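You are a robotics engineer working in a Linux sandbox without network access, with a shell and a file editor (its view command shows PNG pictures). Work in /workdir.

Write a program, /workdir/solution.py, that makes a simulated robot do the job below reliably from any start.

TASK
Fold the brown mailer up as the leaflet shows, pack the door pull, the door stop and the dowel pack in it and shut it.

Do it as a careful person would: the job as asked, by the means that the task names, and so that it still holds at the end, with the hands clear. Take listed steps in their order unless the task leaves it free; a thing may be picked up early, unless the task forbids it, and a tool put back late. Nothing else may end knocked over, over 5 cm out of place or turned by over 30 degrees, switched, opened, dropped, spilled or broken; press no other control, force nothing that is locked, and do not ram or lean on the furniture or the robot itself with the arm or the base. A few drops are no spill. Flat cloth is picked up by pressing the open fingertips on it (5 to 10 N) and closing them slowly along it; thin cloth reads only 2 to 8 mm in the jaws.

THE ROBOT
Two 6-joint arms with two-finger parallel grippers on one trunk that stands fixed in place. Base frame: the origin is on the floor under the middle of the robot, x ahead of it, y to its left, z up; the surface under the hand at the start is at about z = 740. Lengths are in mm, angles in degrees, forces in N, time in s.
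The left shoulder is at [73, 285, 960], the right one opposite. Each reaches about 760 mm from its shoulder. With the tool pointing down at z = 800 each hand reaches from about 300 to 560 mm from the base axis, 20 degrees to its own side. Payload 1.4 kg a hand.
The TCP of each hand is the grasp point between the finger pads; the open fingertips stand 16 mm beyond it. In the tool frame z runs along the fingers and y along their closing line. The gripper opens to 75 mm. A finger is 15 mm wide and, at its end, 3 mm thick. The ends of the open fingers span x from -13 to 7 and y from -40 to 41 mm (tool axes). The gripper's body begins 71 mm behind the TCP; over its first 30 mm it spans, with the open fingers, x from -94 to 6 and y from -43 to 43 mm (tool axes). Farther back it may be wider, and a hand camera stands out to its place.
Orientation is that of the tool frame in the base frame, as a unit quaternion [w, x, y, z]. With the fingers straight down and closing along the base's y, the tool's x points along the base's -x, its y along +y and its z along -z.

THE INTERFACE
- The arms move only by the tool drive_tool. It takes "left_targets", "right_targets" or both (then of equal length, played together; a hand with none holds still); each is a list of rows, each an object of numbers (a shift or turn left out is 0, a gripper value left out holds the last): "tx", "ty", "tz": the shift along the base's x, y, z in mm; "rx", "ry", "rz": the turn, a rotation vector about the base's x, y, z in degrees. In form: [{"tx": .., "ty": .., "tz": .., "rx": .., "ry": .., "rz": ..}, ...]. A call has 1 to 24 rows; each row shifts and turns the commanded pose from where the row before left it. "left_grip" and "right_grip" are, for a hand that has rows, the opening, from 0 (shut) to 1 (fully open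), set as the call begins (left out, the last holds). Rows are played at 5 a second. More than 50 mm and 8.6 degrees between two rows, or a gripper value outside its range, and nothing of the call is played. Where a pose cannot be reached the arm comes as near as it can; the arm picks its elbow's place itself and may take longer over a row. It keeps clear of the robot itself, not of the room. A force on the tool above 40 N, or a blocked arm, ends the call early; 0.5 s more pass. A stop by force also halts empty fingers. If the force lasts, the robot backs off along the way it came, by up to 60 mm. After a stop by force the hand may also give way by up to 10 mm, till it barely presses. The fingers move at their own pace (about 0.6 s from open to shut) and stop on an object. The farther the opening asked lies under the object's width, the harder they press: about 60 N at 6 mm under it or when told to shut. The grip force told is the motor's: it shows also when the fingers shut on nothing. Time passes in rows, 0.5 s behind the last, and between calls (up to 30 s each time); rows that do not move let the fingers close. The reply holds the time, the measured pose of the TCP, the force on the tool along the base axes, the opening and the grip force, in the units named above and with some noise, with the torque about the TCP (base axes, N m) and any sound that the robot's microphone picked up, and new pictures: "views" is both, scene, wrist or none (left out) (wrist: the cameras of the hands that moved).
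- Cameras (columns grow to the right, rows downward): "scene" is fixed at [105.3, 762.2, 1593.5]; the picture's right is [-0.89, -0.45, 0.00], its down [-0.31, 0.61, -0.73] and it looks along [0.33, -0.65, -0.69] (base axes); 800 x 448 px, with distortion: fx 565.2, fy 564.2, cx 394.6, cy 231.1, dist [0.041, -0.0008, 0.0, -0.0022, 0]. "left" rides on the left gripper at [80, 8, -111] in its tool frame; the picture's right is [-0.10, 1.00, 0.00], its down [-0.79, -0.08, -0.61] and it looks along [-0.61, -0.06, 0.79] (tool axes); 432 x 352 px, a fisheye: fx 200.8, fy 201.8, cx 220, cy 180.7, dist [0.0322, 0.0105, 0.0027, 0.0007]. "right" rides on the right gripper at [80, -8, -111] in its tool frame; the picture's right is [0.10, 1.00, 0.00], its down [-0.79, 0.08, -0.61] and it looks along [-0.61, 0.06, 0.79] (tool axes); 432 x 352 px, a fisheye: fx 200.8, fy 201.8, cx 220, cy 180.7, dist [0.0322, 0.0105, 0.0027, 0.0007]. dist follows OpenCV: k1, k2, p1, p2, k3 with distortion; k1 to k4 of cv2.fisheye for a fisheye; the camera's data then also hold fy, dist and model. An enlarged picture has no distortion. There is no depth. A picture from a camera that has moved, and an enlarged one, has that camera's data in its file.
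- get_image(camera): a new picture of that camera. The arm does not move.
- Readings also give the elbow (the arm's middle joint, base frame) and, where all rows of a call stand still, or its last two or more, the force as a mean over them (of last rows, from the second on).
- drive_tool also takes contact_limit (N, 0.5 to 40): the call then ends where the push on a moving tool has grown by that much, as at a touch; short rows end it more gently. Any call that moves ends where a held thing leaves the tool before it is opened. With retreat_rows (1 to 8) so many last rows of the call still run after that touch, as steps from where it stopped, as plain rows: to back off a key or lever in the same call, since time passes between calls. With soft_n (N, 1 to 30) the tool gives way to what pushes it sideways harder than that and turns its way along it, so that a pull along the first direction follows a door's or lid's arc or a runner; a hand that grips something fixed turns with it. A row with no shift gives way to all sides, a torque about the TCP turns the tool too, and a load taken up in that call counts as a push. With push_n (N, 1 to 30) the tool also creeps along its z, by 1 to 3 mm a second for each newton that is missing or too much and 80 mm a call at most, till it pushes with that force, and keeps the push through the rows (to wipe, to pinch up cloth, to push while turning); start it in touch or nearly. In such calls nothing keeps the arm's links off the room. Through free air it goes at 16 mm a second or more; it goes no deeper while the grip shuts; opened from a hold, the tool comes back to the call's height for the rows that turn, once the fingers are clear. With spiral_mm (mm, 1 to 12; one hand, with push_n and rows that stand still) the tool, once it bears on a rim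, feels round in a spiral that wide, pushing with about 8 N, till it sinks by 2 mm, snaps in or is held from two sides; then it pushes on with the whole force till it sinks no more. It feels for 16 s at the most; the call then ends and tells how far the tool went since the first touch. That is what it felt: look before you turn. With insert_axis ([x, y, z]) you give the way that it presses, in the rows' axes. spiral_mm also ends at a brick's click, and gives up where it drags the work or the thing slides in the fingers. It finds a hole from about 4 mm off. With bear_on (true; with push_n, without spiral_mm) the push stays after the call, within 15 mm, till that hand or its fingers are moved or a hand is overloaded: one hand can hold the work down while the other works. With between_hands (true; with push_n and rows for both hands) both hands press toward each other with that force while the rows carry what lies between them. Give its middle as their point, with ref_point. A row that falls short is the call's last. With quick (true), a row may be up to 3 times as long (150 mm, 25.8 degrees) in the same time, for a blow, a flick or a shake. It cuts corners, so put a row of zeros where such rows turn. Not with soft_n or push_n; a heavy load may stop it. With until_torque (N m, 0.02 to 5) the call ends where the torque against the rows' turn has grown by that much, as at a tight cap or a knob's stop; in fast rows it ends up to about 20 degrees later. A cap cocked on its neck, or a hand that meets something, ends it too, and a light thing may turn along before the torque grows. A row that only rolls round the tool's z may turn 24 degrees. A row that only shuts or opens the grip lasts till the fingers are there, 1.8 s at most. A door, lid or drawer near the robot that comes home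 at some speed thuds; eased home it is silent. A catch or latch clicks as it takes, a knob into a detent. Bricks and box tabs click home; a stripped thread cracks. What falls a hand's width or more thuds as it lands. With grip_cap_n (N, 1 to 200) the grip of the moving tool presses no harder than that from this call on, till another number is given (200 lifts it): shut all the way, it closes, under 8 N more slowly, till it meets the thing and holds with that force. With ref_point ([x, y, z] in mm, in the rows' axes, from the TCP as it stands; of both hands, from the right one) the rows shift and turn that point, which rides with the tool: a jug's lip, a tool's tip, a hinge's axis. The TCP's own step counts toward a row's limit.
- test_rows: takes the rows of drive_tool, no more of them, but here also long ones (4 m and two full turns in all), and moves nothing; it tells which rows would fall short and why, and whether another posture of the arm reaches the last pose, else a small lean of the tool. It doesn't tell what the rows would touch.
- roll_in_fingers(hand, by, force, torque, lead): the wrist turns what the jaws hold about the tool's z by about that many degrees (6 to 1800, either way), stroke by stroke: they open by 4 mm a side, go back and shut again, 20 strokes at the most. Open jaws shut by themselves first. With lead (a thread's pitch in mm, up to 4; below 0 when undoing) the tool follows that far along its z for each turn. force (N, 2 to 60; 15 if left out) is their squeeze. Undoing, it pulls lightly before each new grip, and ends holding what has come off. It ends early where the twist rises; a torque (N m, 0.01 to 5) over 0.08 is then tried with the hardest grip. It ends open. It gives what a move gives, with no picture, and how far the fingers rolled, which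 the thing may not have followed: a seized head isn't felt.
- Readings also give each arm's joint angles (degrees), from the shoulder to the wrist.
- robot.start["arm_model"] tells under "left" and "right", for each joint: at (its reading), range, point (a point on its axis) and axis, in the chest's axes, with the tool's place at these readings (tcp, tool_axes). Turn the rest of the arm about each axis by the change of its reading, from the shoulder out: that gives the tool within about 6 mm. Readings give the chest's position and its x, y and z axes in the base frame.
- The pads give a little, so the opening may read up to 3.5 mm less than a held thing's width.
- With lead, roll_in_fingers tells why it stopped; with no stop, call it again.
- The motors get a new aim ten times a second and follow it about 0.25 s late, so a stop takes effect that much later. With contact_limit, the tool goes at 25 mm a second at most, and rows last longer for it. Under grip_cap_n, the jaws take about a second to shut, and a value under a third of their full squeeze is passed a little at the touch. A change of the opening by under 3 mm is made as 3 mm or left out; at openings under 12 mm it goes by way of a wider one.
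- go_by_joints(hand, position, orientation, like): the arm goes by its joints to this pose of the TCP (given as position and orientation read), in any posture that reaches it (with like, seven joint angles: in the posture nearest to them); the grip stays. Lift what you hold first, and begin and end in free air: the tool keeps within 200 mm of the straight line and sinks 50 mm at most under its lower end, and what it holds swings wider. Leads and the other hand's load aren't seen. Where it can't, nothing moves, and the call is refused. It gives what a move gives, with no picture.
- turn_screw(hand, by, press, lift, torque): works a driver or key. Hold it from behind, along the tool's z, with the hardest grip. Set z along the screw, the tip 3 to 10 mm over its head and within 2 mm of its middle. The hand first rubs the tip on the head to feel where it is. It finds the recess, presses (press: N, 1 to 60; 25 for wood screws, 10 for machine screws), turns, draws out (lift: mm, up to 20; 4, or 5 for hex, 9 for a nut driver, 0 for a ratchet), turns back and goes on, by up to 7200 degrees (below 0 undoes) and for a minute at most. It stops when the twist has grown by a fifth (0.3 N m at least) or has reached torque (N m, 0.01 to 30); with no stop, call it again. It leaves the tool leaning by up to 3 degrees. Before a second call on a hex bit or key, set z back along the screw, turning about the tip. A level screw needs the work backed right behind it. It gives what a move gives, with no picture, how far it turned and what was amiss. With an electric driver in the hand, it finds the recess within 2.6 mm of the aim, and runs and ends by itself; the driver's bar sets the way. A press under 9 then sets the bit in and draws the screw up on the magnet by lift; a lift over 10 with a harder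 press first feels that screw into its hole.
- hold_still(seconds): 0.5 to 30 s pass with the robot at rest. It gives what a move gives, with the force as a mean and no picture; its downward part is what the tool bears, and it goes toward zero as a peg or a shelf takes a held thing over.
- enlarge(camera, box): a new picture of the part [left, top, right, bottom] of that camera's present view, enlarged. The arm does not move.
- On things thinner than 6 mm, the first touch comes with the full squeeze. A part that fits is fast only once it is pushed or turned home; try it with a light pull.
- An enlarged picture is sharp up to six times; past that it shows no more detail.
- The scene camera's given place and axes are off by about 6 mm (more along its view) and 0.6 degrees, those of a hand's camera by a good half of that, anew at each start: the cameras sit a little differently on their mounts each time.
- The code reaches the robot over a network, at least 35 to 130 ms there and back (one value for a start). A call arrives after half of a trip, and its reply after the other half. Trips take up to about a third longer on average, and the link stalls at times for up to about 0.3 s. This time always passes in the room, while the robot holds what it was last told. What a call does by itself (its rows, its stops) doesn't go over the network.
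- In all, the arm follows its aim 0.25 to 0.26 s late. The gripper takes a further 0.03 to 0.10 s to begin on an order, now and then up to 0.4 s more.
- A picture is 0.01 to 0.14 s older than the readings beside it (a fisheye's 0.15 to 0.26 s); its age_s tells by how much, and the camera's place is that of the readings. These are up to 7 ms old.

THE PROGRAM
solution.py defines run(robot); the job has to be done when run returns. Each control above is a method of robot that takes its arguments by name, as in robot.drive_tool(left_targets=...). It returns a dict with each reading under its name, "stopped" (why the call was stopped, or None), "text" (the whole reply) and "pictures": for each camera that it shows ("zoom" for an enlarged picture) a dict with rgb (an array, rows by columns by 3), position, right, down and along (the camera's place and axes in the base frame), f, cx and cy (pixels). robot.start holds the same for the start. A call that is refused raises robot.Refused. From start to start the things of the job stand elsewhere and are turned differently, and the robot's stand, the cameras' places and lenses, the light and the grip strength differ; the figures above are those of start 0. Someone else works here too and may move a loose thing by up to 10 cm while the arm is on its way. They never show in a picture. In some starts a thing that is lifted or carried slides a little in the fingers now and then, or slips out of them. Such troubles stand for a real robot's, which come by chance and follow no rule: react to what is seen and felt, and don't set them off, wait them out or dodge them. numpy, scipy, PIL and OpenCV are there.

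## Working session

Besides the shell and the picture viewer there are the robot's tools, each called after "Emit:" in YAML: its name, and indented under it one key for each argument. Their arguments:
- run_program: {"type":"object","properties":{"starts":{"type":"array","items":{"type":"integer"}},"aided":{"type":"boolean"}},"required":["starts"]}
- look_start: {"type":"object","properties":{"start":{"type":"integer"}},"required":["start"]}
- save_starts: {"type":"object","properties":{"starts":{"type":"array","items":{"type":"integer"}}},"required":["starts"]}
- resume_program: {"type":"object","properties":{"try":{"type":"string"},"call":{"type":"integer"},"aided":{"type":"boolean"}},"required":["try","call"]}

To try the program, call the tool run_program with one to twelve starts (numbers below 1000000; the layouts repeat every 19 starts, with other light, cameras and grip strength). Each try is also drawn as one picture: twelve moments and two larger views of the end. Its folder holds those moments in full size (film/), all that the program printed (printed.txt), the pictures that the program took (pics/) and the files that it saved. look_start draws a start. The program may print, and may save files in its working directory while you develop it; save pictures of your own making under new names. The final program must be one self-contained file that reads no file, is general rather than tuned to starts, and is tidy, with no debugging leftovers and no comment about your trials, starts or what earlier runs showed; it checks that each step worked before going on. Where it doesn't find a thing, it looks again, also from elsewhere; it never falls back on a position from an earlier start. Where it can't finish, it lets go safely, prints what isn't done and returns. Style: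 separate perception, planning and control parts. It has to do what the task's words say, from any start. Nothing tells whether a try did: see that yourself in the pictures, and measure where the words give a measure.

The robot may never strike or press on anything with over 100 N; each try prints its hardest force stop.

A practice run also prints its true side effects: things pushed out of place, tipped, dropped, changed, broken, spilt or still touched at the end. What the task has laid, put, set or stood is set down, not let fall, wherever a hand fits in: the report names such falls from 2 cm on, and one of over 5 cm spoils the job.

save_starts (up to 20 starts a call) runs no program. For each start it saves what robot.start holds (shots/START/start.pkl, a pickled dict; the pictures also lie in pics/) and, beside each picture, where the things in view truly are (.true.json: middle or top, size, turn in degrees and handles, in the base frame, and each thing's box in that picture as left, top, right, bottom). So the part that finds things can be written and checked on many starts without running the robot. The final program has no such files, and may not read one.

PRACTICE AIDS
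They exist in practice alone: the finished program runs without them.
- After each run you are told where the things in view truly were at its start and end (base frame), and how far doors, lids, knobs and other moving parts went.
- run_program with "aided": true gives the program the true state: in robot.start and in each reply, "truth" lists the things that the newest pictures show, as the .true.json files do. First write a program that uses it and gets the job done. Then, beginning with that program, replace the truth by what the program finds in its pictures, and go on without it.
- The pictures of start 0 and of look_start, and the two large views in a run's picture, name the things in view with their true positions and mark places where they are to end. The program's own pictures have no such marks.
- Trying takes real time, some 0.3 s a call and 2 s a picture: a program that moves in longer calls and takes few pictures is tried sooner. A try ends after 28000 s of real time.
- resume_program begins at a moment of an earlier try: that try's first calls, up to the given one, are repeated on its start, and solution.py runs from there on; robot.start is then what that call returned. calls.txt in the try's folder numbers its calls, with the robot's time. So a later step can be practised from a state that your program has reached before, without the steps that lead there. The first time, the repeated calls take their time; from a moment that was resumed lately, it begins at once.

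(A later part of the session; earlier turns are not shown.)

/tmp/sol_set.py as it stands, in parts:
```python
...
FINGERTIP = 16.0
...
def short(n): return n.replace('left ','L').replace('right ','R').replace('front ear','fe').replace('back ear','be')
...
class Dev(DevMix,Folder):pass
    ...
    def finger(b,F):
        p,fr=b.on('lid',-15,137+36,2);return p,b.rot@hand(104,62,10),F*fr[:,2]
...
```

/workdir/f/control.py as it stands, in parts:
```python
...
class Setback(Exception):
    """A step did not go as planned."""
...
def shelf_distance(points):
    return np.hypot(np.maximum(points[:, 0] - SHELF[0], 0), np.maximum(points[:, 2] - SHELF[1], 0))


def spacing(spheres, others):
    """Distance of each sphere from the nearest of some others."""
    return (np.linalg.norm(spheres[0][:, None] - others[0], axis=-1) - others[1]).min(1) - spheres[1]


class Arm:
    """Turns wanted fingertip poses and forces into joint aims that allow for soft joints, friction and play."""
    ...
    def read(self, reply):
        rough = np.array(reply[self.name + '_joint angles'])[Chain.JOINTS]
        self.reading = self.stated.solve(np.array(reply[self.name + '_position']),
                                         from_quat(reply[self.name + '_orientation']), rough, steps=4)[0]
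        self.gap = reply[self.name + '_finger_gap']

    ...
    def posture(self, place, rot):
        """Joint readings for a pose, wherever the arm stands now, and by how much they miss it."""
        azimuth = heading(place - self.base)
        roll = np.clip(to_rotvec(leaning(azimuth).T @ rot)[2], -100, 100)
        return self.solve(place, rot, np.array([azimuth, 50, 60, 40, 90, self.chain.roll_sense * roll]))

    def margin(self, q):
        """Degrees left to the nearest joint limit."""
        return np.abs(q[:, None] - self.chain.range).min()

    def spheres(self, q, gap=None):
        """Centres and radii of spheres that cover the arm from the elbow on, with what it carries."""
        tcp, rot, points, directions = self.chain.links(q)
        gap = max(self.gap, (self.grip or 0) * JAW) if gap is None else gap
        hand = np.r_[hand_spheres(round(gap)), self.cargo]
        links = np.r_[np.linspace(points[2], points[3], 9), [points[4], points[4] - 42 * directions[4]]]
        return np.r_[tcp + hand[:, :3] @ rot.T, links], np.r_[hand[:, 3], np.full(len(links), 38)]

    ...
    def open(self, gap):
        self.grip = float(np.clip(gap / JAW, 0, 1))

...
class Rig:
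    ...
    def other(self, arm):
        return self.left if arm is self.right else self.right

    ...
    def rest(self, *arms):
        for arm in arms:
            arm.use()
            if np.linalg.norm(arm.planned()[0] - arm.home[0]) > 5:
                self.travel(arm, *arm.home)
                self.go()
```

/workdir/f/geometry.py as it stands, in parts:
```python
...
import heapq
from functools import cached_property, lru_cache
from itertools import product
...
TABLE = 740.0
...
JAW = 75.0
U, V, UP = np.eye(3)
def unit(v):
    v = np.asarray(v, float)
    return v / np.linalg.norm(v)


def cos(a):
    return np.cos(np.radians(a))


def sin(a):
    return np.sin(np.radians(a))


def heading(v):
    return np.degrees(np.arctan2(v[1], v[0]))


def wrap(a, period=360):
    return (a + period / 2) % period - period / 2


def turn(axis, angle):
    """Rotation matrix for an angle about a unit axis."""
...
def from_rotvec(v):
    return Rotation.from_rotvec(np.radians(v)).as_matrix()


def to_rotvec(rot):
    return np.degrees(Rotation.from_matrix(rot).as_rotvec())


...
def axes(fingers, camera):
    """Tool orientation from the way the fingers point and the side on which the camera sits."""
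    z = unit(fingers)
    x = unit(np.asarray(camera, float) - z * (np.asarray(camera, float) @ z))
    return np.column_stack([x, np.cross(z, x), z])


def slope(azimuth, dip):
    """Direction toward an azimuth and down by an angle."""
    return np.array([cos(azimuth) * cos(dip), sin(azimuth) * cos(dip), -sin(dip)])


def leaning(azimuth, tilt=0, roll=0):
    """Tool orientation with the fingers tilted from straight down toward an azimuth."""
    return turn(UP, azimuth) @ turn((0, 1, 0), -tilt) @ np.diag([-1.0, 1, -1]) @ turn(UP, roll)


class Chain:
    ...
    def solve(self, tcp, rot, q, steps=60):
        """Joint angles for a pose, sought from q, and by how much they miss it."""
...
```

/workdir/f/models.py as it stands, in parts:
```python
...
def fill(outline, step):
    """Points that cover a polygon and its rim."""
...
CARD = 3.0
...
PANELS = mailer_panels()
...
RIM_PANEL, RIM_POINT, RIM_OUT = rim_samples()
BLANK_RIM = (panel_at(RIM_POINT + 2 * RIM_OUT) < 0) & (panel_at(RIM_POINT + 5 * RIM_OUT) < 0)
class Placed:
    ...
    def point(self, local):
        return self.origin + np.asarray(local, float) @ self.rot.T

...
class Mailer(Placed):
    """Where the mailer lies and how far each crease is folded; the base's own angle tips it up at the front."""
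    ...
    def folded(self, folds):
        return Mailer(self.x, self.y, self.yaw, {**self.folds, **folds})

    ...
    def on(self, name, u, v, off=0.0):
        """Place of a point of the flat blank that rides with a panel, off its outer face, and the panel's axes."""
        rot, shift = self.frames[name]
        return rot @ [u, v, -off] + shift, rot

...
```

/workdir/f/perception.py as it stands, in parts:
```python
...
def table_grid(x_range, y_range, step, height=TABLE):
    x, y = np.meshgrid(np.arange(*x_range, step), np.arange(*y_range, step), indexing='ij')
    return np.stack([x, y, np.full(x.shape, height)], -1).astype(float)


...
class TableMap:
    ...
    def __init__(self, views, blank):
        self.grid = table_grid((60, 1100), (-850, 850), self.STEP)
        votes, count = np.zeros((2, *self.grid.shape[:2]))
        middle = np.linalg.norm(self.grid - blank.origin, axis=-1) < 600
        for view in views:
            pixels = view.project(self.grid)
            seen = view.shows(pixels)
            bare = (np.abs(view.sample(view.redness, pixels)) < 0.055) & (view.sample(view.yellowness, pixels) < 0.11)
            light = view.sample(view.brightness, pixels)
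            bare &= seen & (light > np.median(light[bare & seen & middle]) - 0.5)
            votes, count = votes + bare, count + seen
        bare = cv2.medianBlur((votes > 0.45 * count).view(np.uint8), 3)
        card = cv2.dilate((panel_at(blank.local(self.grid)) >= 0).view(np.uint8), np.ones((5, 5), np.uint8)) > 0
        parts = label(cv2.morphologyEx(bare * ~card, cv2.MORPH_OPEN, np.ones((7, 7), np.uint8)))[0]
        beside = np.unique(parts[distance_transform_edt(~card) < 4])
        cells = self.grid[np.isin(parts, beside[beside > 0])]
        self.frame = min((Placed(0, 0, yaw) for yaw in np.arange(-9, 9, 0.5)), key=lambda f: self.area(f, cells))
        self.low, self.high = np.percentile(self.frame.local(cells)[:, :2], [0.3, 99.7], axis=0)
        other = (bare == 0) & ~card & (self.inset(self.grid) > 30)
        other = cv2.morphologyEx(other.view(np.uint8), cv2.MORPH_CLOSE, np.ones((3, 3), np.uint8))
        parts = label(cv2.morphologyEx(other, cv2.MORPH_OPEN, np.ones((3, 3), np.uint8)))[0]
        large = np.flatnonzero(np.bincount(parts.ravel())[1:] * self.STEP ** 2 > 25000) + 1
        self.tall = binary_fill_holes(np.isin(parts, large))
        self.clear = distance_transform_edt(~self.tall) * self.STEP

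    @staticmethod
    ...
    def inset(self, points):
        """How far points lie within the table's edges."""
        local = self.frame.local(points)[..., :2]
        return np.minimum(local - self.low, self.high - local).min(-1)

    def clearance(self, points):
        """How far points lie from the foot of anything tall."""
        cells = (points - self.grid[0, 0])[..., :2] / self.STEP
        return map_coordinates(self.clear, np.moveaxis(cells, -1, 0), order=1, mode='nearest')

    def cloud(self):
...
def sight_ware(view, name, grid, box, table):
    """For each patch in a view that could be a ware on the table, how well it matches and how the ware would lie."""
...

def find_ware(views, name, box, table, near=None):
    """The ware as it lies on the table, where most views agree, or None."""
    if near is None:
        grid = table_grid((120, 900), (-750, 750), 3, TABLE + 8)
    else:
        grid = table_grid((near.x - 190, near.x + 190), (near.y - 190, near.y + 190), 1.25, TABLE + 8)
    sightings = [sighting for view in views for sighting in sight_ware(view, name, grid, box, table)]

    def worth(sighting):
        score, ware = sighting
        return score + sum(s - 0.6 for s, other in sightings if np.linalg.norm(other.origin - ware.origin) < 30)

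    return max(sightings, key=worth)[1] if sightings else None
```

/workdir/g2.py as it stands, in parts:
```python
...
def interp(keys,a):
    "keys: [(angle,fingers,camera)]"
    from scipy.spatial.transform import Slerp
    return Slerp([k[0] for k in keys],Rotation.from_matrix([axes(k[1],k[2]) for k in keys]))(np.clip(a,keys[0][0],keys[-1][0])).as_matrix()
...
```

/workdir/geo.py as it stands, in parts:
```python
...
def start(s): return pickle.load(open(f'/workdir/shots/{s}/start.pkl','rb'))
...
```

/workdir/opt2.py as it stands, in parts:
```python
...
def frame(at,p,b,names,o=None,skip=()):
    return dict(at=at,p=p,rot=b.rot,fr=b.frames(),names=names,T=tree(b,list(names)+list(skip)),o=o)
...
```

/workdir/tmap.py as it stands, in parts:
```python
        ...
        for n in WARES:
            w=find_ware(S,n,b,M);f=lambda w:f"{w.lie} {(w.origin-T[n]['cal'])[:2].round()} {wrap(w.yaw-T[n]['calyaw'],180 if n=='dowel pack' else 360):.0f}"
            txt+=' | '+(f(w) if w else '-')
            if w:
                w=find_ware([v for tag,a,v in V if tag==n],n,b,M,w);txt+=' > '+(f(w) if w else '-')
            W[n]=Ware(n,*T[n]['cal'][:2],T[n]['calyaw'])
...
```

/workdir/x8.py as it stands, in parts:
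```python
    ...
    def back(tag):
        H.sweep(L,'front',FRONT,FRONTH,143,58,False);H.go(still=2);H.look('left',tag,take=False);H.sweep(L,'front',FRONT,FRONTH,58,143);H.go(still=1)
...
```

```bash
cd /workdir/f; python3 - <<'EOF'
import re
t=open('control.py').read()
old=t[t.index("        azimuth = heading(place - self.base)"):t.index("    def margin")]
new='''        azimuth = heading(place - self.base)
        likely, best = -to_rotvec(leaning(azimuth).T @ rot)[2], None
        for roll in sorted((0, -80, 80), key=lambda roll: abs(roll - likely))[:2]:
            found = self.solve(place, rot, np.array([azimuth, 50, 60, 40, 90, roll]))
            best = found if best is None or found[1] < best[1] else best
            if best[1] < 0.1:
                break
        return best

'''
t=t.replace(old,new)
open('control.py','w').write(t)
EOF
cat > planning.py <<'EOF'
from control import *


def hand(azimuth, dip, roll=0):
    """Tool orientation with the fingers toward an azimuth and down by an angle."""
    return leaning(azimuth, 90 - dip, roll)


def blend(keys, at):
    """Tool orientation between keys of (parameter, orientation)."""
    marks = [key[0] for key in keys]
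    return Slerp(marks, Rotation.from_matrix([key[1] for key in keys]))(np.clip(at, marks[0], marks[-1])).as_matrix()


def eased(count):
    """Parts of a way, from just after its start to its end, that begin and end gently."""
    return (1 - cos(180 * np.arange(1, count + 1) / count)) / 2


def riding(pose, frame, goal):
    """Where a pose comes to if it rides along from one frame (rotation, shift) to another."""
    rot = goal[0] @ frame[0].T
    return goal[1] + rot @ (pose[0] - frame[1]), rot @ pose[1]


class Half:
    """The mailer's frame for figures that hold for the right hand and, mirrored, for the left."""

    def __init__(self, box, side):
        self.box, self.flip = box, np.array([-side, 1, 1])

    def at(self, u, v, z):
        return self.box.point(self.flip * (u, v, z))

    def way(self, u, v, z):
        return self.box.rot @ (self.flip * (u, v, z))

    def tool(self, rot):
        return self.box.rot @ (self.flip[:, None] * rot * self.flip[[1, 0, 2]])


class Pinch:
    """The first lift of a flat wall: the open hand stands astride it, nips its edge and tilts about its crease."""
    TILT = 60

    def __init__(self, edge, outward, slack, shut):
        self.edge, self.outward, self.slack, self.shut = edge, outward, slack, shut

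    def tool(self, box, tilt):
        return box.rot @ axes(self.outward * sin(tilt) - UP * cos(tilt), U)

    def pose(self, box, tilt):
        """The middle of the fingertips while the inner one is on the crease."""
        across = (self.outward * cos(tilt) + UP * sin(tilt)) * JAW / 2
        return box.point(np.array([*self.edge, CARD]) - JAW * self.outward + across), self.tool(box, tilt)


class Push:
    """Shut fingertips that turn a panel; the path has rows of (angle, u, v, distance from the panel, force)."""

    def __init__(self, panel, path, hands, side=-1):
        self.panel, self.path, self.hands, self.side = panel, np.array(path, float), hands, side

    def at(self, box, angle, like=None):
        """Place, tool axes and force at an angle; like is the angle whose spot on the panel is used."""
        u, v, off, force = (np.interp(like or angle, self.path[:, 0], column) for column in self.path.T[1:])
        place, panel = box.folded({self.panel: angle}).on(self.panel, -self.side * u, v, off)
        return place, Half(box, self.side).tool(blend(self.hands, angle)), force * panel[:, 2]


PINCHES = {'front': Pinch((40, -136.5), -V, 7, 64), 'back': Pinch((120, 134), V, 4, 54)}
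BACK_PUSH = Push(
    'back', [(17, 65, 272, 24, 0.5), (42, 65, 272, 13, 1), (63, 65, 189, 9, 1.2), (85, 65, 150, 8, 2),
             (110, 60, 118, 7, 2.5), (142, 55, 116, 4, 4)],
    [(17, axes((-0.9, -0.1, -0.42), (0, -1, 0.1))), (45, axes((-0.9, -0.25, -0.3), (0, -0.7, 0.7))),
     (70, axes((-0.8, -0.45, -0.35), (0, -0.9, 0.45))), (110, axes((-0.5, -0.5, -0.7), (0, -1, -0.1))),
     (160, axes((-0.2, -0.1, -1), (0, -1, 0)))])
FRONT_PUSH = Push(
    'front', [(22, -45, -122, 12, 0), (70, -45, -120, 6, 2), (142, -45, -117, 3, 4)],
    [(24, axes(slope(68, 44), U)), (70, axes(slope(64, 48), U)), (145, axes(slope(55, 56), (1, -0.6, 0)))])
EAR_HANDS = {'back': [(-30, hand(207, 28, 89)), (55, hand(182, 35, 100)), (143, hand(138, 35, 101))],
             'front': [(-30, hand(135, 52, -10)), (60, hand(162, 41, 0)), (143, hand(175, 43, 35))]}


def ear_push(arm, wall):
    v, last = (84, 84) if wall == 'back' else (-100, -94)
    path = [(-10, 151, v, 6, 0), (40, 151, v, 6, 0.9), (90, 150, v, 6, 1.2), (145, 153, last, 3, 1.8)]
    return Push(f'{arm.name} {wall} ear', path, EAR_HANDS[wall], arm.side)


def base_hold(box, wall):
    """Where the other hand holds the base down while a wall is pushed up."""
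    spot, rot = ((-8, -32, CARD), hand(108, 45, 100)) if wall == 'back' else ((38, 26, CARD), hand(165, 76, -15))
    return box.point(spot), box.rot @ rot


def face_grip(box, panel, u, v, angle, side):
    """Fingers on both faces of a panel: they come from outside at an angle to u, the camera lies on that side."""
    place, rot = box.on(panel, u, v)
    return place, axes(-rot @ [cos(angle), sin(angle), 0], side * rot @ [sin(angle), -cos(angle), 0])


def wall_grip(box, arm):
    return face_grip(box, 'front', -55 * arm.side, -112, -90 - 25 * arm.side, arm.side)


def wing_grip(box, arm):
    return face_grip(box, f'{arm.name} wing', -143 * arm.side, 222, 90 + 43 * arm.side, -arm.side)


def tuck_end_grip(box):
    return face_grip(box, 'tuck', 42, 307.4, 62, 1)


def tuck_side_grip(box):
    return face_grip(box, 'tuck', -85, 302.4, 193, 1)


def back_ear_grip(box, arm):
    dip = np.interp(box.folds['back'], [57, 91], [66, 48])
    place, rot = box.on(f'{arm.name} back ear', -148 * arm.side, 108)
    normal, fingers = rot[:, 2], box.rot @ slope(90, dip)
    fingers = unit(fingers - normal * (fingers @ normal))
    camera = np.cross(normal, fingers)
    return place, axes(fingers, camera * np.sign(camera @ box.rot @ slope(-90, 90 - dip)))


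def lid_touch(box, u, reach, off):
    """Shut fingertips on the back of the lid, so far from its hinge; also gives the way into the lid."""
    place, rot = box.on('lid', u, 137 + reach, off)
    return place, box.rot @ hand(104, 62, 10), rot[:, 2]


def roll_tool(half, dip):
    """The hand that rolls a side over: it points inward and down, a little toward the back."""
    return half.tool(axes(slope(180, dip) * cos(20) + V * sin(20), -V))


def top_press(half, v, height):
    return half.at(104, v, height), half.tool(axes(slope(90, 70), U))


ROLL_V = -15
ROLL_PATH = [(205, 55, 30, 0, 0, 0), (191, 79, 30, 55, 0, 0), (149, 102, 30, 55, -0.5, 0.5),
             (135, 106, 30, 44, -0.6, 0.3), (122, 104, 30, 44, -0.8, 0), (104, 103, 35, 44, -1, 0),
             (90, 95, 50, 44, -1, -1), (80, 84, 70, 44, 0, -2), (74, 66, 85, 44, 0.5, -2.5),
             (72, 48, 95, 44, 1.5, -2), (76, 30, 102, 44, 2, -1.5), (84, 16, 107, 44, 2.5, -1)]
TUCK_PATH = [(79, 0, 0, 3), (62, 22, 2.5, 3), (55, 50, 3, 3.5), (52, 82, 3, 3.5), (50.5, 100, 3, 3.5),
             (49.5, 108, 3, 3.5), (48.5, 116, 3, 3.5), (57, 114, 1.5, 3), (65, 112, 1, 3)]

WALLS_UP = {'front': 85, 'back': 88}
SIDES_UP = {f'{side} {panel}': 90 for side in ('left', 'right')
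            for panel in ('front ear', 'back ear', 'outer', 'top', 'inner')}
OPEN_BOX = {'front': 90, 'back': 90, **SIDES_UP}


def wings_at(wings, lid):
    return {'left wing': wings, 'right wing': wings, 'lid': lid}


def wall_moments(box, left, right):
    """Some telling moments of the work at one spot: the mailer, and (arm, place, tool axes, gap) for each hand."""
    for pinch, tilt in product(PINCHES.values(), (-5, Pinch.TILT)):
        yield box, [(right, *pinch.pose(box, tilt), JAW)]
    for angle in (17, 45, 85, 127):
        yield box, [(right, *BACK_PUSH.at(box, angle)[:2], 0), (left, *base_hold(box, 'back'), 0)]
    for angle in (22, 70, 149):
        yield box, [(left, *FRONT_PUSH.at(box, angle)[:2], 0), (right, *base_hold(box, 'front'), 0)]
    yield box, [(left, *wall_grip(box.folded(WALLS_UP), left), 40)]


def ear_moments(box, arm, holder, wall):
    box = box.folded(WALLS_UP)
    for angle in (-35, 20, 80, 142):
        yield box, [(arm, *ear_push(arm, wall).at(box, angle)[:2], 0), (holder, *wall_grip(box, holder), 3)]


def side_moments(box, arm, holder):
    yield from ear_moments(box, arm, holder, 'front')
    box = box.folded(WALLS_UP)
    half = Half(box, arm.side)
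    for u, z, dip, gap in ((290, 8, 30, 0), (238, 7, 30, 0), (135, 85, 30, 44), (100, 17, 107, 24)):
        yield box, [(arm, half.at(u, ROLL_V, z), roll_tool(half, dip), gap), (holder, *wall_grip(box, holder), 3)]


def wing_moments(box, left, right):
    for wings, lid in ((0, 0), (50, 0), (96, 0), (96, 39)):
        state = box.folded({**OPEN_BOX, **wings_at(wings, lid)})
        yield state, [(arm, *wing_grip(state, arm), 3) for arm in (left, right)]


def handover_moments(box, left, right):
    box = box.folded({**OPEN_BOX, **wings_at(90, 40)})
    yield box, [(arm, *wing_grip(box, arm), 3) for arm in (left, right)]
    yield box, [(left, *wing_grip(box, left), 3), (right, *tuck_end_grip(box), 3)]
    yield box, [(right, *tuck_end_grip(box.folded({'lid': 62})), 3)]


def tuck_moments(box, left, right):
    box = box.folded({**OPEN_BOX, **wings_at(90, 79)})
    yield box, [(left, *tuck_side_grip(box), 3), (right, *tuck_end_grip(box), 3)]
    for lid, tuck, _, _ in TUCK_PATH[::2]:
        state = box.folded({'lid': lid, 'tuck': tuck})
        yield state, [(left, *tuck_side_grip(state), 3), (right, *lid_touch(state, -15, 36, 2)[:2], 0)]


def lack(need, have):
    return max(0.0, need - np.min(have, initial=np.inf))


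def headroom(table, points):
    """Distance from the things that stand on the table; they lean back, so high points have a little more."""
    return table.clearance(points) + 0.15 * np.maximum(points[:, 2] - TABLE, 0)


def mailer_shortfalls(box, table):
    cloud = box.cloud()[::3]
    yield lack(22, headroom(table, cloud))
    yield lack(MAILER_NEAREST, cloud[:, 0])
    yield lack(0, table.inset(box.point(fill(PANELS['base']['outline'], 200))))


def shortfalls(moments, table):
    """By how much, in millimetres and degrees, the moments lack reach, support or distance from other things."""
    moments = list(moments)
    for box in dict.fromkeys(box for box, _ in moments):
        yield from mailer_shortfalls(box, table)
    for _, hands in moments:
        bodies = []
        for arm, place, rot, gap in hands:
            q, miss = arm.posture(place, rot)
            points, sizes = arm.spheres(q, gap)
            bodies.append((points, sizes))
            yield 2 * miss + 2 * lack(7, arm.margin(q))
            yield lack(20, headroom(table, points) - sizes) + lack(8, shelf_distance(points) - sizes)
            yield lack(15, table.inset(points[points[:, 2] < TABLE + 9]))
        if len(bodies) == 2:
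            yield lack(20, spacing(*bodies))


def choose_spot(moments, nominal, table):
    """The pose of the mailer, near a nominal one, at which the moments fall least short."""
    offsets = np.array(list(product(range(-90, 91, 15), range(-135, 136, 15), (0, -6, 6, -12, 12))))
    strays = np.linalg.norm(offsets * [1, 1, 3], axis=1) / 12
    least, best = np.inf, None
    for i in np.argsort(strays):
        box, cost = Mailer(*(nominal + offsets[i])), strays[i]
        if cost >= least:
            break
        for shortfall in shortfalls(moments(box), table):
            cost += shortfall
            if cost >= least:
                break
        else:
            least, best = cost, box
    return best


def ground_covered(moments):
    """The points at which the mailer or a hand comes low enough to meet something that lies on the table."""
    for box, hands in moments:
        yield box.cloud()[box.cloud()[:, 2] < TABLE + 35]
        for arm, place, rot, gap in hands:
            points, sizes = arm.spheres(arm.posture(place, rot)[0], gap)
            yield points[points[:, 2] - sizes < TABLE + 30]


MAILER_NEAREST = 112


class Layout:
    """The spots on the table at which each part of the work is done, and the ground that the work needs."""

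    def __init__(self, table, left, right):
        stages = {'walls': ((400, -40, -130), partial(wall_moments, left=left, right=right)),
                  'wings': ((440, 0, -90), partial(wing_moments, left=left, right=right)),
                  'handover': ((522, 15, -86), partial(handover_moments, left=left, right=right)),
                  'tuck': ((582, -180, -70), partial(tuck_moments, left=left, right=right))}
        for arm, holder in ((left, right), (right, left)):
            stages[f'{arm.name} back ear'] = ((425, 0, -90 + 16 * arm.side),
                                              partial(ear_moments, arm=arm, holder=holder, wall='back'))
            stages[f'{arm.name} side'] = ((440, -20 * arm.side, -90 - 2 * arm.side),
                                          partial(side_moments, arm=arm, holder=holder))
        self.stages = stages
        self.spots = {name: choose_spot(moments, nominal, table) for name, (nominal, moments) in stages.items()}
        self.ground = np.vstack([points for name, (_, moments) in stages.items()
                                 for points in ground_covered(moments(self.spots[name]))])
EOF
sed -i 's/from functools import cached_property, lru_cache/from functools import cached_property, lru_cache, partial/' geometry.py
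cat > ../tplan.py <<'EOF'
import sys;sys.path.insert(0,'/workdir/f')
from planning import *
import pickle,time
np.set_printoptions(precision=1,suppress=True,linewidth=200)
st=pickle.load(open('/workdir/shots/13/start.pkl','rb'));L,R=Arm('left',st),Arm('right',st)
M=pickle.load(open('/workdir/tmp/maps.pkl','rb'))
if __name__=='__main__':
  for s in map(int,sys.argv[1:]):
    T,b,W=M[s];t=time.time();P=Layout(T,L,R);print('==',s,round(time.time()-t,1))
    for n,(nom,m) in P.stages.items():
        b=P.spots[n];sf=np.array(list(shortfalls(m(b),T)));d=np.array([b.x,b.y,b.yaw])-nom
        if d.any() or sf.sum()>0:print('  ',n,d,round(sf.sum(),1),{int(i):round(float(sf[i]),1) for i in np.flatnonzero(sf>.5)})
EOF
cd ..; python3 tplan.py 13; cat > tmp/cmp.py <<'EOF'
import sys;sys.path.insert(0,'/workdir')
from tplan import *
b=Mailer(400,0,-90,{'front':85,'back':88,'lid':30,'left wing':40,'right wing':40,'tuck':30})
def wall_pose(b,arm,u=55,lean=25,depth=25):
    s=arm.side;p,fr=b.on('front',-s*u,-137+depth);z=fr[:,1]*cos(lean)+s*fr[:,0]*sin(lean)
    return p,axes(z,-s*fr[:,0])
def wing_pose(b,a,phi=47,u=143,v=222):
    s=-a.side;p,fr=b.on(a.name+' wing',s*u,v);e1,e2=s*fr[:,0],fr[:,1]
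    return p,axes(-(cos(phi)*e1+sin(phi)*e2),sin(phi)*e1-cos(phi)*e2)
def tuck_grip(b,dl=62,u=42,r=46):
    p,fr=b.on('tuck',u,261.4+r);e1,e2=fr[:,0],fr[:,1]
    return p,axes(-(cos(dl)*e1+sin(dl)*e2),sin(dl)*e1-cos(dl)*e2)
def side_grip(b,dl=-13,r=41,depth=8):
    p,fr=b.on('tuck',-93+depth,261.4+r);e1,e2=-fr[:,0],fr[:,1]
    return p,axes(-(cos(dl)*e1+sin(dl)*e2),e2)
def mirror(arm,rot):return np.diag([-arm.side,1,1])@rot@np.diag([1,-arm.side,1])
def rtool(b,arm,dip,skew=20):return b.rot@mirror(arm,axes((-U*cos(dip)-UP*sin(dip))*cos(skew)+V*sin(skew),-V))
d=lambda a,b:print(np.abs(a[0]-b[0]).max().round(3),np.abs(a[1]-b[1]).max().round(3))
for a in(L,R):d(wall_pose(b,a),wall_grip(b,a));d(wing_pose(b,a),wing_grip(b,a));d((U,rtool(b,a,107)),(U,roll_tool(Half(b,a.side),107)))
d(tuck_grip(b),tuck_end_grip(b));d(side_grip(b),tuck_side_grip(b))
EOF
python3 tmp/cmp.py
```

```text
== 13 3.1
   walls [ 0  0 -6] 0.3 {}
   wings [0 0 0] 0.3 {}
   handover [0 0 0] 0.0 {}
   tuck [0 0 0] 0.5 {}
   left back ear [0 0 0] 0.2 {}
   left side [0 0 0] 3.4 {61: 3.1}
   right back ear [0 0 0] 0.2 {}
   right side [0 0 0] 2.7 {61: 2.3}
0.0 0.0
0.0 0.0
0.0 0.0
0.0 0.0
0.0 0.0
0.0 0.0
0.0 0.0
0.0 0.0
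```

```bash
cd /workdir; (python3 tplan.py 0 1 2 3 4 5 6 7 8 > tmp/a.txt &  python3 tplan.py 9 10 11 12 14 15 16 17 18 > tmp/b.txt; wait); cat tmp/a.txt tmp/b.txt | grep -vE "\[0 0 0\] (0\.|3\.4|2\.7)" | grep -v "walls \[ 0  0 -6\] 0"
```

```text
== 0 3.1
== 1 3.2
== 2 4.4
   walls [-15 -45   0] 0.6 {}
   wings [0 0 0] 1.9 {13: 1.5}
   handover [  0 -15   0] 0.0 {}
   left back ear [-15 -15  12] 0.3 {}
   right back ear [-30   0   0] 0.3 {}
== 3 3.4
   walls [-15 -30   0] 0.3 {}
   left back ear [-15   0   6] 0.4 {}
== 4 3.2
== 5 3.1
   walls [-15 -15   0] 0.2 {}
== 6 3.1
== 7 3.1
== 8 3.1
== 9 3.3
   left back ear [0 0 6] 0.3 {}
== 10 3.3
   walls [15  0 -6] 0.6 {}
== 11 3.5
   walls [ 15 -15  -6] 1.0 {5: 0.7}
== 12 3.0
== 14 3.1
== 15 3.1
== 16 11.0
   walls [ 60 -45 -12] 10.8 {6: 8.0, 64: 2.5}
== 17 3.0
== 18 3.2
   walls [15  0 -6] 0.6 {}
```

```bash
cd /workdir/f; python3 - <<'EOF'
t=open('planning.py').read()
t=t.replace("""PINCHES = {'front': Pinch((40, -136.5), -V, 7, 64), 'back': Pinch((120, 134), V, 4, 54)}
BACK_PUSH""","""def wall_pinch(box, wall, table):
    \"\"\"The back wall is lifted by its ear, the front wall at a place where the table bears the outer finger.\"\"\"
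    if wall == 'back':
        return Pinch((120, 134), V, 4, 54)
    u = max((40, -40), key=lambda u: min(25, table.inset(box.point((u, -146, 0)))))
    return Pinch((u, -136.5), -V, 7, 64)


BACK_PUSH""")
t=t.replace('''def wall_moments(box, left, right):''','''def wall_moments(box, left, right, table):''')
t=t.replace('''    for pinch, tilt in product(PINCHES.values(), (-5, Pinch.TILT)):
        yield box, [(right, *pinch.pose(box, tilt), JAW)]
    for angle in (17, 45, 85, 127):
        yield box, [(right, *BACK_PUSH.at(box, angle)[:2], 0), (left, *base_hold(box, 'back'), 0)]
    for angle in (22, 70, 149):
        yield box, [(left, *FRONT_PUSH.at(box, angle)[:2], 0), (right, *base_hold(box, 'front'), 0)]
    yield box, [(left, *wall_grip(box.folded(WALLS_UP), left), 40)]
''','''    for wall, tilt in product(('front', 'back'), (-5, Pinch.TILT)):
        yield box, [(right, *wall_pinch(box, wall, table).pose(box, tilt), JAW)]
    for angle in (17, 45, 85, 110):
        hands = [(right, *BACK_PUSH.at(box, angle)[:2], 0), (left, *base_hold(box, 'back'), 0)]
        yield box.folded({'back': angle}), hands
    box = box.folded(WALLS_UP)
    for angle in (22, 70, 149):
        yield box, [(left, *FRONT_PUSH.at(box, angle)[:2], 0), (right, *base_hold(box, 'front'), 0)]
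    yield box, [(left, *wall_grip(box, left), 40)]
''')
t=t.replace("partial(wall_moments, left=left, right=right)","partial(wall_moments, left=left, right=right, table=table)")
t=t.replace('''    for _, hands in moments:
        bodies = []''','''    for box, hands in moments:
        bodies, card = [], (box.cloud()[::2], 0)''')
t=t.replace('''            yield lack(15, table.inset(points[points[:, 2] < TABLE + 9]))
''','''            yield lack(15, table.inset(points[points[:, 2] < TABLE + 9]))
            yield lack(10, spacing((points[-5:], sizes[-5:]), card))
''')
t+='''

HANDLES = np.array([(s * u, v, CARD) for s in (1, -1) for u, v in
                    ((212, 0), (150, 0), (70, 0), (60, -90), (60, 95), (55, 160), (55, 220), (45, 280))])
BLANK_MIDDLE = np.array([0, 48, 0])


def slide_path(start, goal, table):
    """States of the flat blank, a small step apart, on its best way to a goal; it may be turned at a third place."""
    rim = np.vstack([RIM_POINT[BLANK_RIM][::4], BLANK_MIDDLE])

    def path(corners):
        steps = [np.linspace(a, b, 2 + int(max(np.linalg.norm((b - a)[:2]) / 12, abs((b - a)[2]) / 2.5)))[1:]
                 for a, b in zip(corners, corners[1:]) if np.abs(b - a).max() > 1]
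        return np.vstack([corners[:1], *steps])

    def cost(states):
        c, s = cos(states[:, 2:]), sin(states[:, 2:])
        u, v, _ = (rim - BLANK_MIDDLE).T
        points = np.stack([states[:, :1] + c * u - s * v, states[:, 1:2] + s * u + c * v, 0 * c * u], -1)
        lacks = [25 - table.clearance(points).min(1), MAILER_NEAREST + 10 - points[..., 0].min(1),
                 (130 - table.inset(points[:, -1])) / 3]
        return len(states) + np.maximum(lacks, 0).sum()

    first, last = (box.point(BLANK_MIDDLE)[:2] for box in (start, goal))
    spin = wrap(goal.yaw - start.yaw)
    ways = []
    for end in start.yaw + np.array([spin, spin - 360 * np.sign(spin)][:1 + (abs(spin) > 130)]):
        ways.append([(*first, start.yaw), (*last, end)])
        ways += [[(*first, start.yaw), (*middle, start.yaw), (*middle, end), (*last, end)]
                 for middle in product(range(390, 511, 20), range(-200, 101, 25))]
    best = min((path(np.array(way)) for way in ways), key=cost)
    return [Mailer(*(np.array([x, y, 0]) - turn(UP, yaw) @ BLANK_MIDDLE)[:2], yaw) for x, y, yaw in best]


def pressing(arm, place):
    """Tool axes for shut fingertips that press on a place: the farther it is, the more they lean out."""
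    out = (place - arm.base)[:2]
    return leaning(heading(out), np.interp(np.linalg.norm(out), [250, 430, 630], [0, 14, 42]))


def plan_stroke(path, left, right, table):
    """A handle on the blank for each hand, and the first part of a path along which they can slide it."""
    tracks = np.array([box.point(HANDLES) for box in path])
    free = (table.inset(tracks) > 25) & (table.clearance(tracks) > 70) & (tracks[..., 0] > 235)
    usable = [free & (np.abs(np.linalg.norm(tracks - arm.base, axis=-1) - 420) < 195) for arm in (left, right)]
    strokes = []
    for i, j in product(range(len(HANDLES)), repeat=2):
        apart = np.linalg.norm(HANDLES[i] - HANDLES[j])
        fine = usable[0][:, i] & usable[1][:, j] & (tracks[:, i, 1] - tracks[:, j, 1] > 110) & (apart > 220)
        strokes.append((np.argmin([*fine, False]), apart, i, j))
    for count, _, i, j in sorted(strokes, key=lambda stroke: -stroke[0] - stroke[1] / 100):
        if count >= min(4, len(path)) and not any(
                shortfall > 5 for k in (0, count // 2, count - 1) for shortfall in hand_shortfalls(
                    path[k], [(arm, place, pressing(arm, place), 0)
                              for arm, place in ((left, tracks[k, i]), (right, tracks[k, j]))], table)):
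            return HANDLES[[i, j]], path[:count]
    raise Setback('the mailer cannot be slid to where it is to be folded')


def viewpoints(arm, target, distance, things, beside):
    """Free hand poses from which the camera faces a target, the steepest and most direct first."""
    for dip, swing in sorted(product((68, 58, 46, 34), (0, 30, -30, 60, -60)), key=lambda v: abs(v[1]) / 2 - v[0]):
        azimuth = heading(target - arm.base) + swing * arm.side
        rot = leaning(azimuth, 71 - dip)
        place = target - distance * slope(azimuth, dip) + rot @ (-80, 0, 111 + FINGERTIP)
        q, miss = arm.posture(place, rot)
        if miss < 0.5 and arm.margin(q) > 3 and arm.room(q, things, beside) > 25:
            yield place, rot


def calibration_poses(arm, target, count, seed):
    """Varied hand poses from which the camera faces a target."""
    spread, poses = np.random.default_rng(seed), []
    for _ in range(600):
        azimuth = heading(target - arm.base)
        rot = from_rotvec([*spread.uniform(-32, 32, 2), 0]) @ leaning(azimuth, 8, spread.uniform(-95, 95))
        place = target + [*spread.uniform(-40, 40, 2), 0] - rot @ unit([-0.35, 0, 1]) * spread.uniform(240, 380)
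        place = place + rot @ (-80, 0, 111 + FINGERTIP)
        if 290 < place[0] < 490 and -70 < place[1] * arm.side < 300 and place[2] > TABLE + 100:
            q, miss = arm.posture(place, rot)
            if miss < 0.5 and arm.margin(q) > 8:
                poses.append((q[5], place, rot))
        if len(poses) == count:
            break
    return [pose[1:] for pose in sorted(poses, key=lambda pose: pose[0])]


def survey_poses(arm):
    """Hand poses from which the camera sees its side of the table."""
    return [(np.array([x, y * arm.side, 1020.0]), leaning(azimuth * arm.side, tilt, -roll * arm.side))
            for x, y, azimuth, tilt, roll in
            ((330, 180, -20, 12, -85), (400, 150, -15, 28, 0), (390, 400, 15, 28, 0), (310, 430, 25, 12, 85))]


def ware_grip(ware, end, tilt, lean=0, gap=0):
    """Fingers across a ware; the hand tilts toward one of its ends, which lifts the fingers' backs, and may lean."""
    along = end * slope(ware.yaw + ware.twist, 0)
    rot = turn(along, lean) @ axes(-UP * cos(tilt) - along * sin(tilt), along)
    height = 3.5 + 6.5 * sin(tilt) + gap / 2 * abs(sin(lean))
    return ware.point(ware.grip + height * UP) - along * (6 * sin(tilt) - 2), rot


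def opening(ware, lean):
    return min(JAW, ware.width + (30 if abs(lean) < 10 else 18))


def packed(ware, box, stop_side):
    """The ways in which a ware may lie in the box: the pull in front, behind it the stop and the pack end to end."""
    sides = (1, -1) if stop_side is None else (stop_side,)
    slots = {'door pull': [(0, -21, 0)] + [(0, -21, 180)] * (ware.lie % 2),
             'door stop': [(47 * side, 9, 90 + 97 * side) for side in sides],
             'dowel pack': [(-47 * side, 31, direction) for side in sides for direction in (0, 180)]}
    for u, v, direction in slots[ware.name]:
        yaw = box.yaw + direction - ware.twist
        yield ware.at(*(box.point((u, v, 0)) - turn(UP, yaw) @ ware.grip)[:2], yaw, TABLE + CARD)


def parked(ware, arm, ground, others, table):
    """The nearest few ways in which a ware may lie off the ground that the work needs, handy for an arm."""
    ground, others, found = cKDTree(ground[:, :2]), cKDTree(others[:, :2]), []
    for radius, azimuth, across in product(range(280, 461, 30), range(0, 80, 5), range(-120, 121, 30)):
        azimuth *= arm.side
        goal = ware.at(*(arm.base + radius * slope(azimuth, 0))[:2], azimuth + across + 90 + 90 * -arm.side)
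        cloud = goal.cloud()[::2]
        margins = (ground.query(cloud[:, :2])[0] - 25, others.query(cloud[:, :2])[0] - 40,
                   table.inset(cloud) - 20, table.elbow_room(cloud) - 25)
        cost = 4 * sum(lack(0, margin) for margin in margins) + np.linalg.norm(goal.origin - ware.origin) / 8
        found.append((cost + max(0, abs(across) - 60) / 3, goal))
    return sorted(found, key=lambda item: item[0])


class Transfer:
    """The best way for an arm to take a ware and to set it down in one of some poses, each with its cost."""

    def __init__(self, arm, ware, goals, things, put_leans=(0,)):
        def cost(pose, gap):
            q, miss = arm.posture(*pose)
            room = arm.room(q, things, beyond=22, gap=gap)
            return 5 * miss + 2 * lack(8, arm.margin(q)) + 2 * lack(4, room)

        self.arm, self.cost = arm, np.inf
        leans = (0, 7, -7) if ware.width > 30 else (0, 8, -8, 16, -16, 24, -24)
        for end, tilt in product((1, -1), (18, 10, 28, 38)):
            taking, lean = least_of(leans, lambda lean: abs(lean) / 2 + abs(tilt - 18) / 4, lambda lean: cost(
                ware_grip(ware, end, tilt, lean, opening(ware, lean)), opening(ware, lean)), self.cost)
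            if lean is None:
                continue
            total, way = least_of(
                list(product(goals, put_leans)), lambda way: taking + way[0][0] + abs(way[1]) / 3,
                lambda way: cost(ware_grip(way[0][1], end, tilt, way[1], ware.width), ware.width + 6), self.cost)
            if way is not None:
                (_, self.goal), self.put_lean = way
                self.cost, self.end, self.tilt, self.lean = total, end, tilt, lean


def least_of(options, known, rest, bound):
    """The option whose known cost and further cost are least, if that is under a bound, and the sum."""
    best = None
    for option in sorted(options, key=known)[:40]:
        if known(option) >= bound:
            break
        total = known(option) + rest(option)
        if total < bound:
            bound, best = total, option
    return bound, best
'''
old=t[t.index("def shortfalls(moments, table):"):t.index("def choose_spot")]
t=t.replace(old,'''def hand_shortfalls(box, hands, table):
    bodies, card = [], (box.cloud()[::2], 0)
    for arm, place, rot, gap in hands:
        q, miss = arm.posture(place, rot)
        points, sizes = arm.spheres(q, gap)
        bodies.append((points, sizes))
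        yield 2 * miss + 2 * lack(7, arm.margin(q))
        yield lack(20, headroom(table, points) - sizes) + lack(8, shelf_distance(points) - sizes)
        yield lack(15, table.inset(points[points[:, 2] < TABLE + 9]))
        yield lack(10, spacing((points[-5:], sizes[-5:]), card))
    if len(bodies) == 2:
        yield lack(20, spacing(*bodies))


def shortfalls(moments, table):
    """By how much, in millimetres and degrees, the moments lack reach, support or distance from other things."""
    moments = list(moments)
    for box in dict.fromkeys(box for box, _ in moments):
        yield from mailer_shortfalls(box, table)
    for box, hands in moments:
        yield from hand_shortfalls(box, hands, table)


''')
open('planning.py','w').write(t)
t=open('perception.py').read()
t=t.replace('''        self.clear = distance_transform_edt(~self.tall) * self.STEP
''','''        self.clear, self.bare = (distance_transform_edt(free) * self.STEP for free in (~self.tall, parts == 0))
''')
t=t.replace('''    def clearance(self, points):
        """How far points lie from the foot of anything tall."""
        cells = (points - self.grid[0, 0])[..., :2] / self.STEP
        return map_coordinates(self.clear, np.moveaxis(cells, -1, 0), order=1, mode='nearest')
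''','''    def read(self, chart, points):
        cells = (points - self.grid[0, 0])[..., :2] / self.STEP
        return map_coordinates(chart, np.moveaxis(cells, -1, 0), order=1, mode='nearest')

    def clearance(self, points):
        """How far points lie from the foot of anything tall."""
        return self.read(self.clear, points)

    def elbow_room(self, points):
        """How far points lie from anything that lay on the table, other than the mailer."""
        return self.read(self.bare, points)
''')
old=t[t.index("def find_ware("):]
t=t.replace(old,'''def find_wares(views, name, box, table, near=None):
    """The ways in which a ware may lie on the table, first those on which most views agree."""
    if near is None:
        grid = table_grid((120, 830), (-750, 750), 3, TABLE + 8)
    else:
        grid = table_grid((near.x - 190, near.x + 190), (near.y - 190, near.y + 190), 1.25, TABLE + 8)
    sightings = [(score, ware) for view in views for score, ware in sight_ware(view, name, grid, box, table)
                 if table.clearance(ware.cloud()).min() > 12]

    def worth(sighting):
        score, ware = sighting
        return score + sum(s - 0.6 for s, other in sightings if np.linalg.norm(other.origin - ware.origin) < 30)

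    found = []
    for _, ware in sorted(sightings, key=worth, reverse=True):
        if all(np.linalg.norm(other.origin - ware.origin) > 60 for other in found):
            found.append(ware)
    return found
''')
open('perception.py','w').write(t)
EOF
cd ..; sed -i 's/w=find_ware(S,n,b,M);/ws=find_wares(S,n,b,M);w=ws[0] if ws else None;txt+=f" #{len(ws)}";/; s/w=find_ware(\[v for tag,a,v in V if tag==n\],n,b,M,w);/w=(find_wares([v for tag,a,v in V if tag==n],n,b,M,w)+[None])[0];/' tmap.py; python3 tmap.py | cut -d']' -f3- | cut -c1-200
```

```text
  #1 | 0 [-3.  2.] 0 > 0 [1. 3.] -2 #1 | 0 [ 4. -1.] -1 > 0 [-1. -1.] -0 #1 | 0 [ 6. -3.] -1 > 0 [ 2. -3.] -1
  #1 | 0 [ 0. -0.] -0 > 0 [-6.  4.] 1 #1 | 0 [-1. -2.] -0 > 0 [-0. -2.] 0 #1 | 0 [ 4. -5.] 1 > 0 [ 0. -4.] 0
  #1 | 0 [ 4. -3.] 1 > 0 [3. 4.] -0 #1 | 0 [-1.  2.] 0 > 0 [-4. -0.] -0 #1 | 0 [ 1. -4.] 1 > 0 [ 2. -6.] 9
  #1 | 0 [3. 2.] 0 > 0 [-2.  0.] 1 #1 | 0 [-0. -6.] -1 > 0 [-2. -2.] 0 #1 | 0 [7. 0.] -0 > 0 [ 2. -1.] -0
  #1 | 0 [2. 3.] -0 > 0 [-0.  2.] -0 #3 | 0 [ 4. -3.] 1 > 0 [-1. -1.] 0 #1 | 0 [ 2. -1.] 1 > 0 [ 3. -1.] 2
  #1 | 0 [6. 1.] 1 > 0 [3. 2.] -1 #5 | 0 [ 0. -4.] -1 > 0 [-2. -1.] -1 #1 | 0 [ 3. -6.] -1 > 0 [-1. -5.] -1
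  #1 | 0 [2. 1.] 0 > 0 [2. 2.] -1 #3 | 0 [3. 1.] -1 > 0 [-2. -0.] -0 #1 | 0 [-2. -2.] 0 > 0 [ 0. -3.] 1
  #1 | 0 [-2.  1.] 1 > 0 [-8.  0.] 0 #3 | 0 [ 6. -4.] -0 > 0 [ 3. -4.] 0 #1 | 0 [4. 4.] 0 > 0 [3. 1.] -0
  #1 | 0 [2. 3.] -1 > 0 [-1.  2.] -1 #2 | 0 [530. 941.] 72 > - #1 | 0 [1. 0.] 2 > 0 [-5. -2.] 0
  #1 | 0 [9. 4.] 1 > 0 [3. 4.] 1 #1 | 0 [2. 0.] 1 > - #1 | 0 [ 3. -1.] -3 > 0 [10. -0.] 0
  #2 | 0 [4. 9.] -0 > - #3 | 0 [ 8. -0.] 0 > 0 [22.  2.] 2 #1 | 0 [ 4. -2.] 0 > 0 [ 4. -0.] -0
  #1 | 0 [5. 3.] -0 > 0 [7. 4.] -1 #1 | 0 [ 4. -1.] 1 > 0 [ 2. -3.] -0 #1 | 0 [-8. -0.] 1 > 0 [13. -5.] -2
  #1 | 0 [-1.  1.] -2 > - #4 | 0 [ 2. -1.] -1 > 0 [-6. -7.] -4 #1 | 0 [ 3. -4.] -1 > 0 [-1. -2.] 0
  #1 | 0 [-2.  3.] 1 > 0 [-2.  4.] 0 #2 | 0 [0. 1.] -0 > 0 [-2.  2.] -0 #1 | 0 [ 8. -1.] 3 > 0 [ 2. -2.] 1
  #1 | 0 [ 5. -0.] -1 > 0 [5. 5.] -1 #2 | 0 [4. 1.] -0 > 0 [ 1. -1.] -0 #1 | 0 [ 5. -4.] -0 > 0 [ 2. -3.] 0
  #1 | 0 [5. 3.] 1 > 0 [-1.  5.] 0 #1 | 0 [4. 0.] 0 > 0 [ 1. -1.] -0 #1 | 0 [ 6. -3.] -0 > 0 [ 6. -4.] -1
  #1 | 0 [-1.  2.] 0 > 0 [-0.  2.] -0 #2 | 2 [ -4. -22.] -15 > 0 [ 4. -7.] 0 #1 | 0 [  7. -14.] -0 > 0 [ 21. -13.] -2
  #1 | 0 [-3.  2.] 2 > 0 [-3.  5.] 1 #3 | 0 [ 4. -3.] 0 > 0 [ 1. -4.] 1 #1 | 0 [ 7. -2.] -1 > 0 [ 8. -0.] 1
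  #1 | 0 [6. 3.] -0 > 0 [5. 5.] -1 #2 | 0 [2. 1.] 1 > 0 [0. 1.] 0 #1 | 0 [2. 3.] -3 > 0 [ 1. -1.] 1
```

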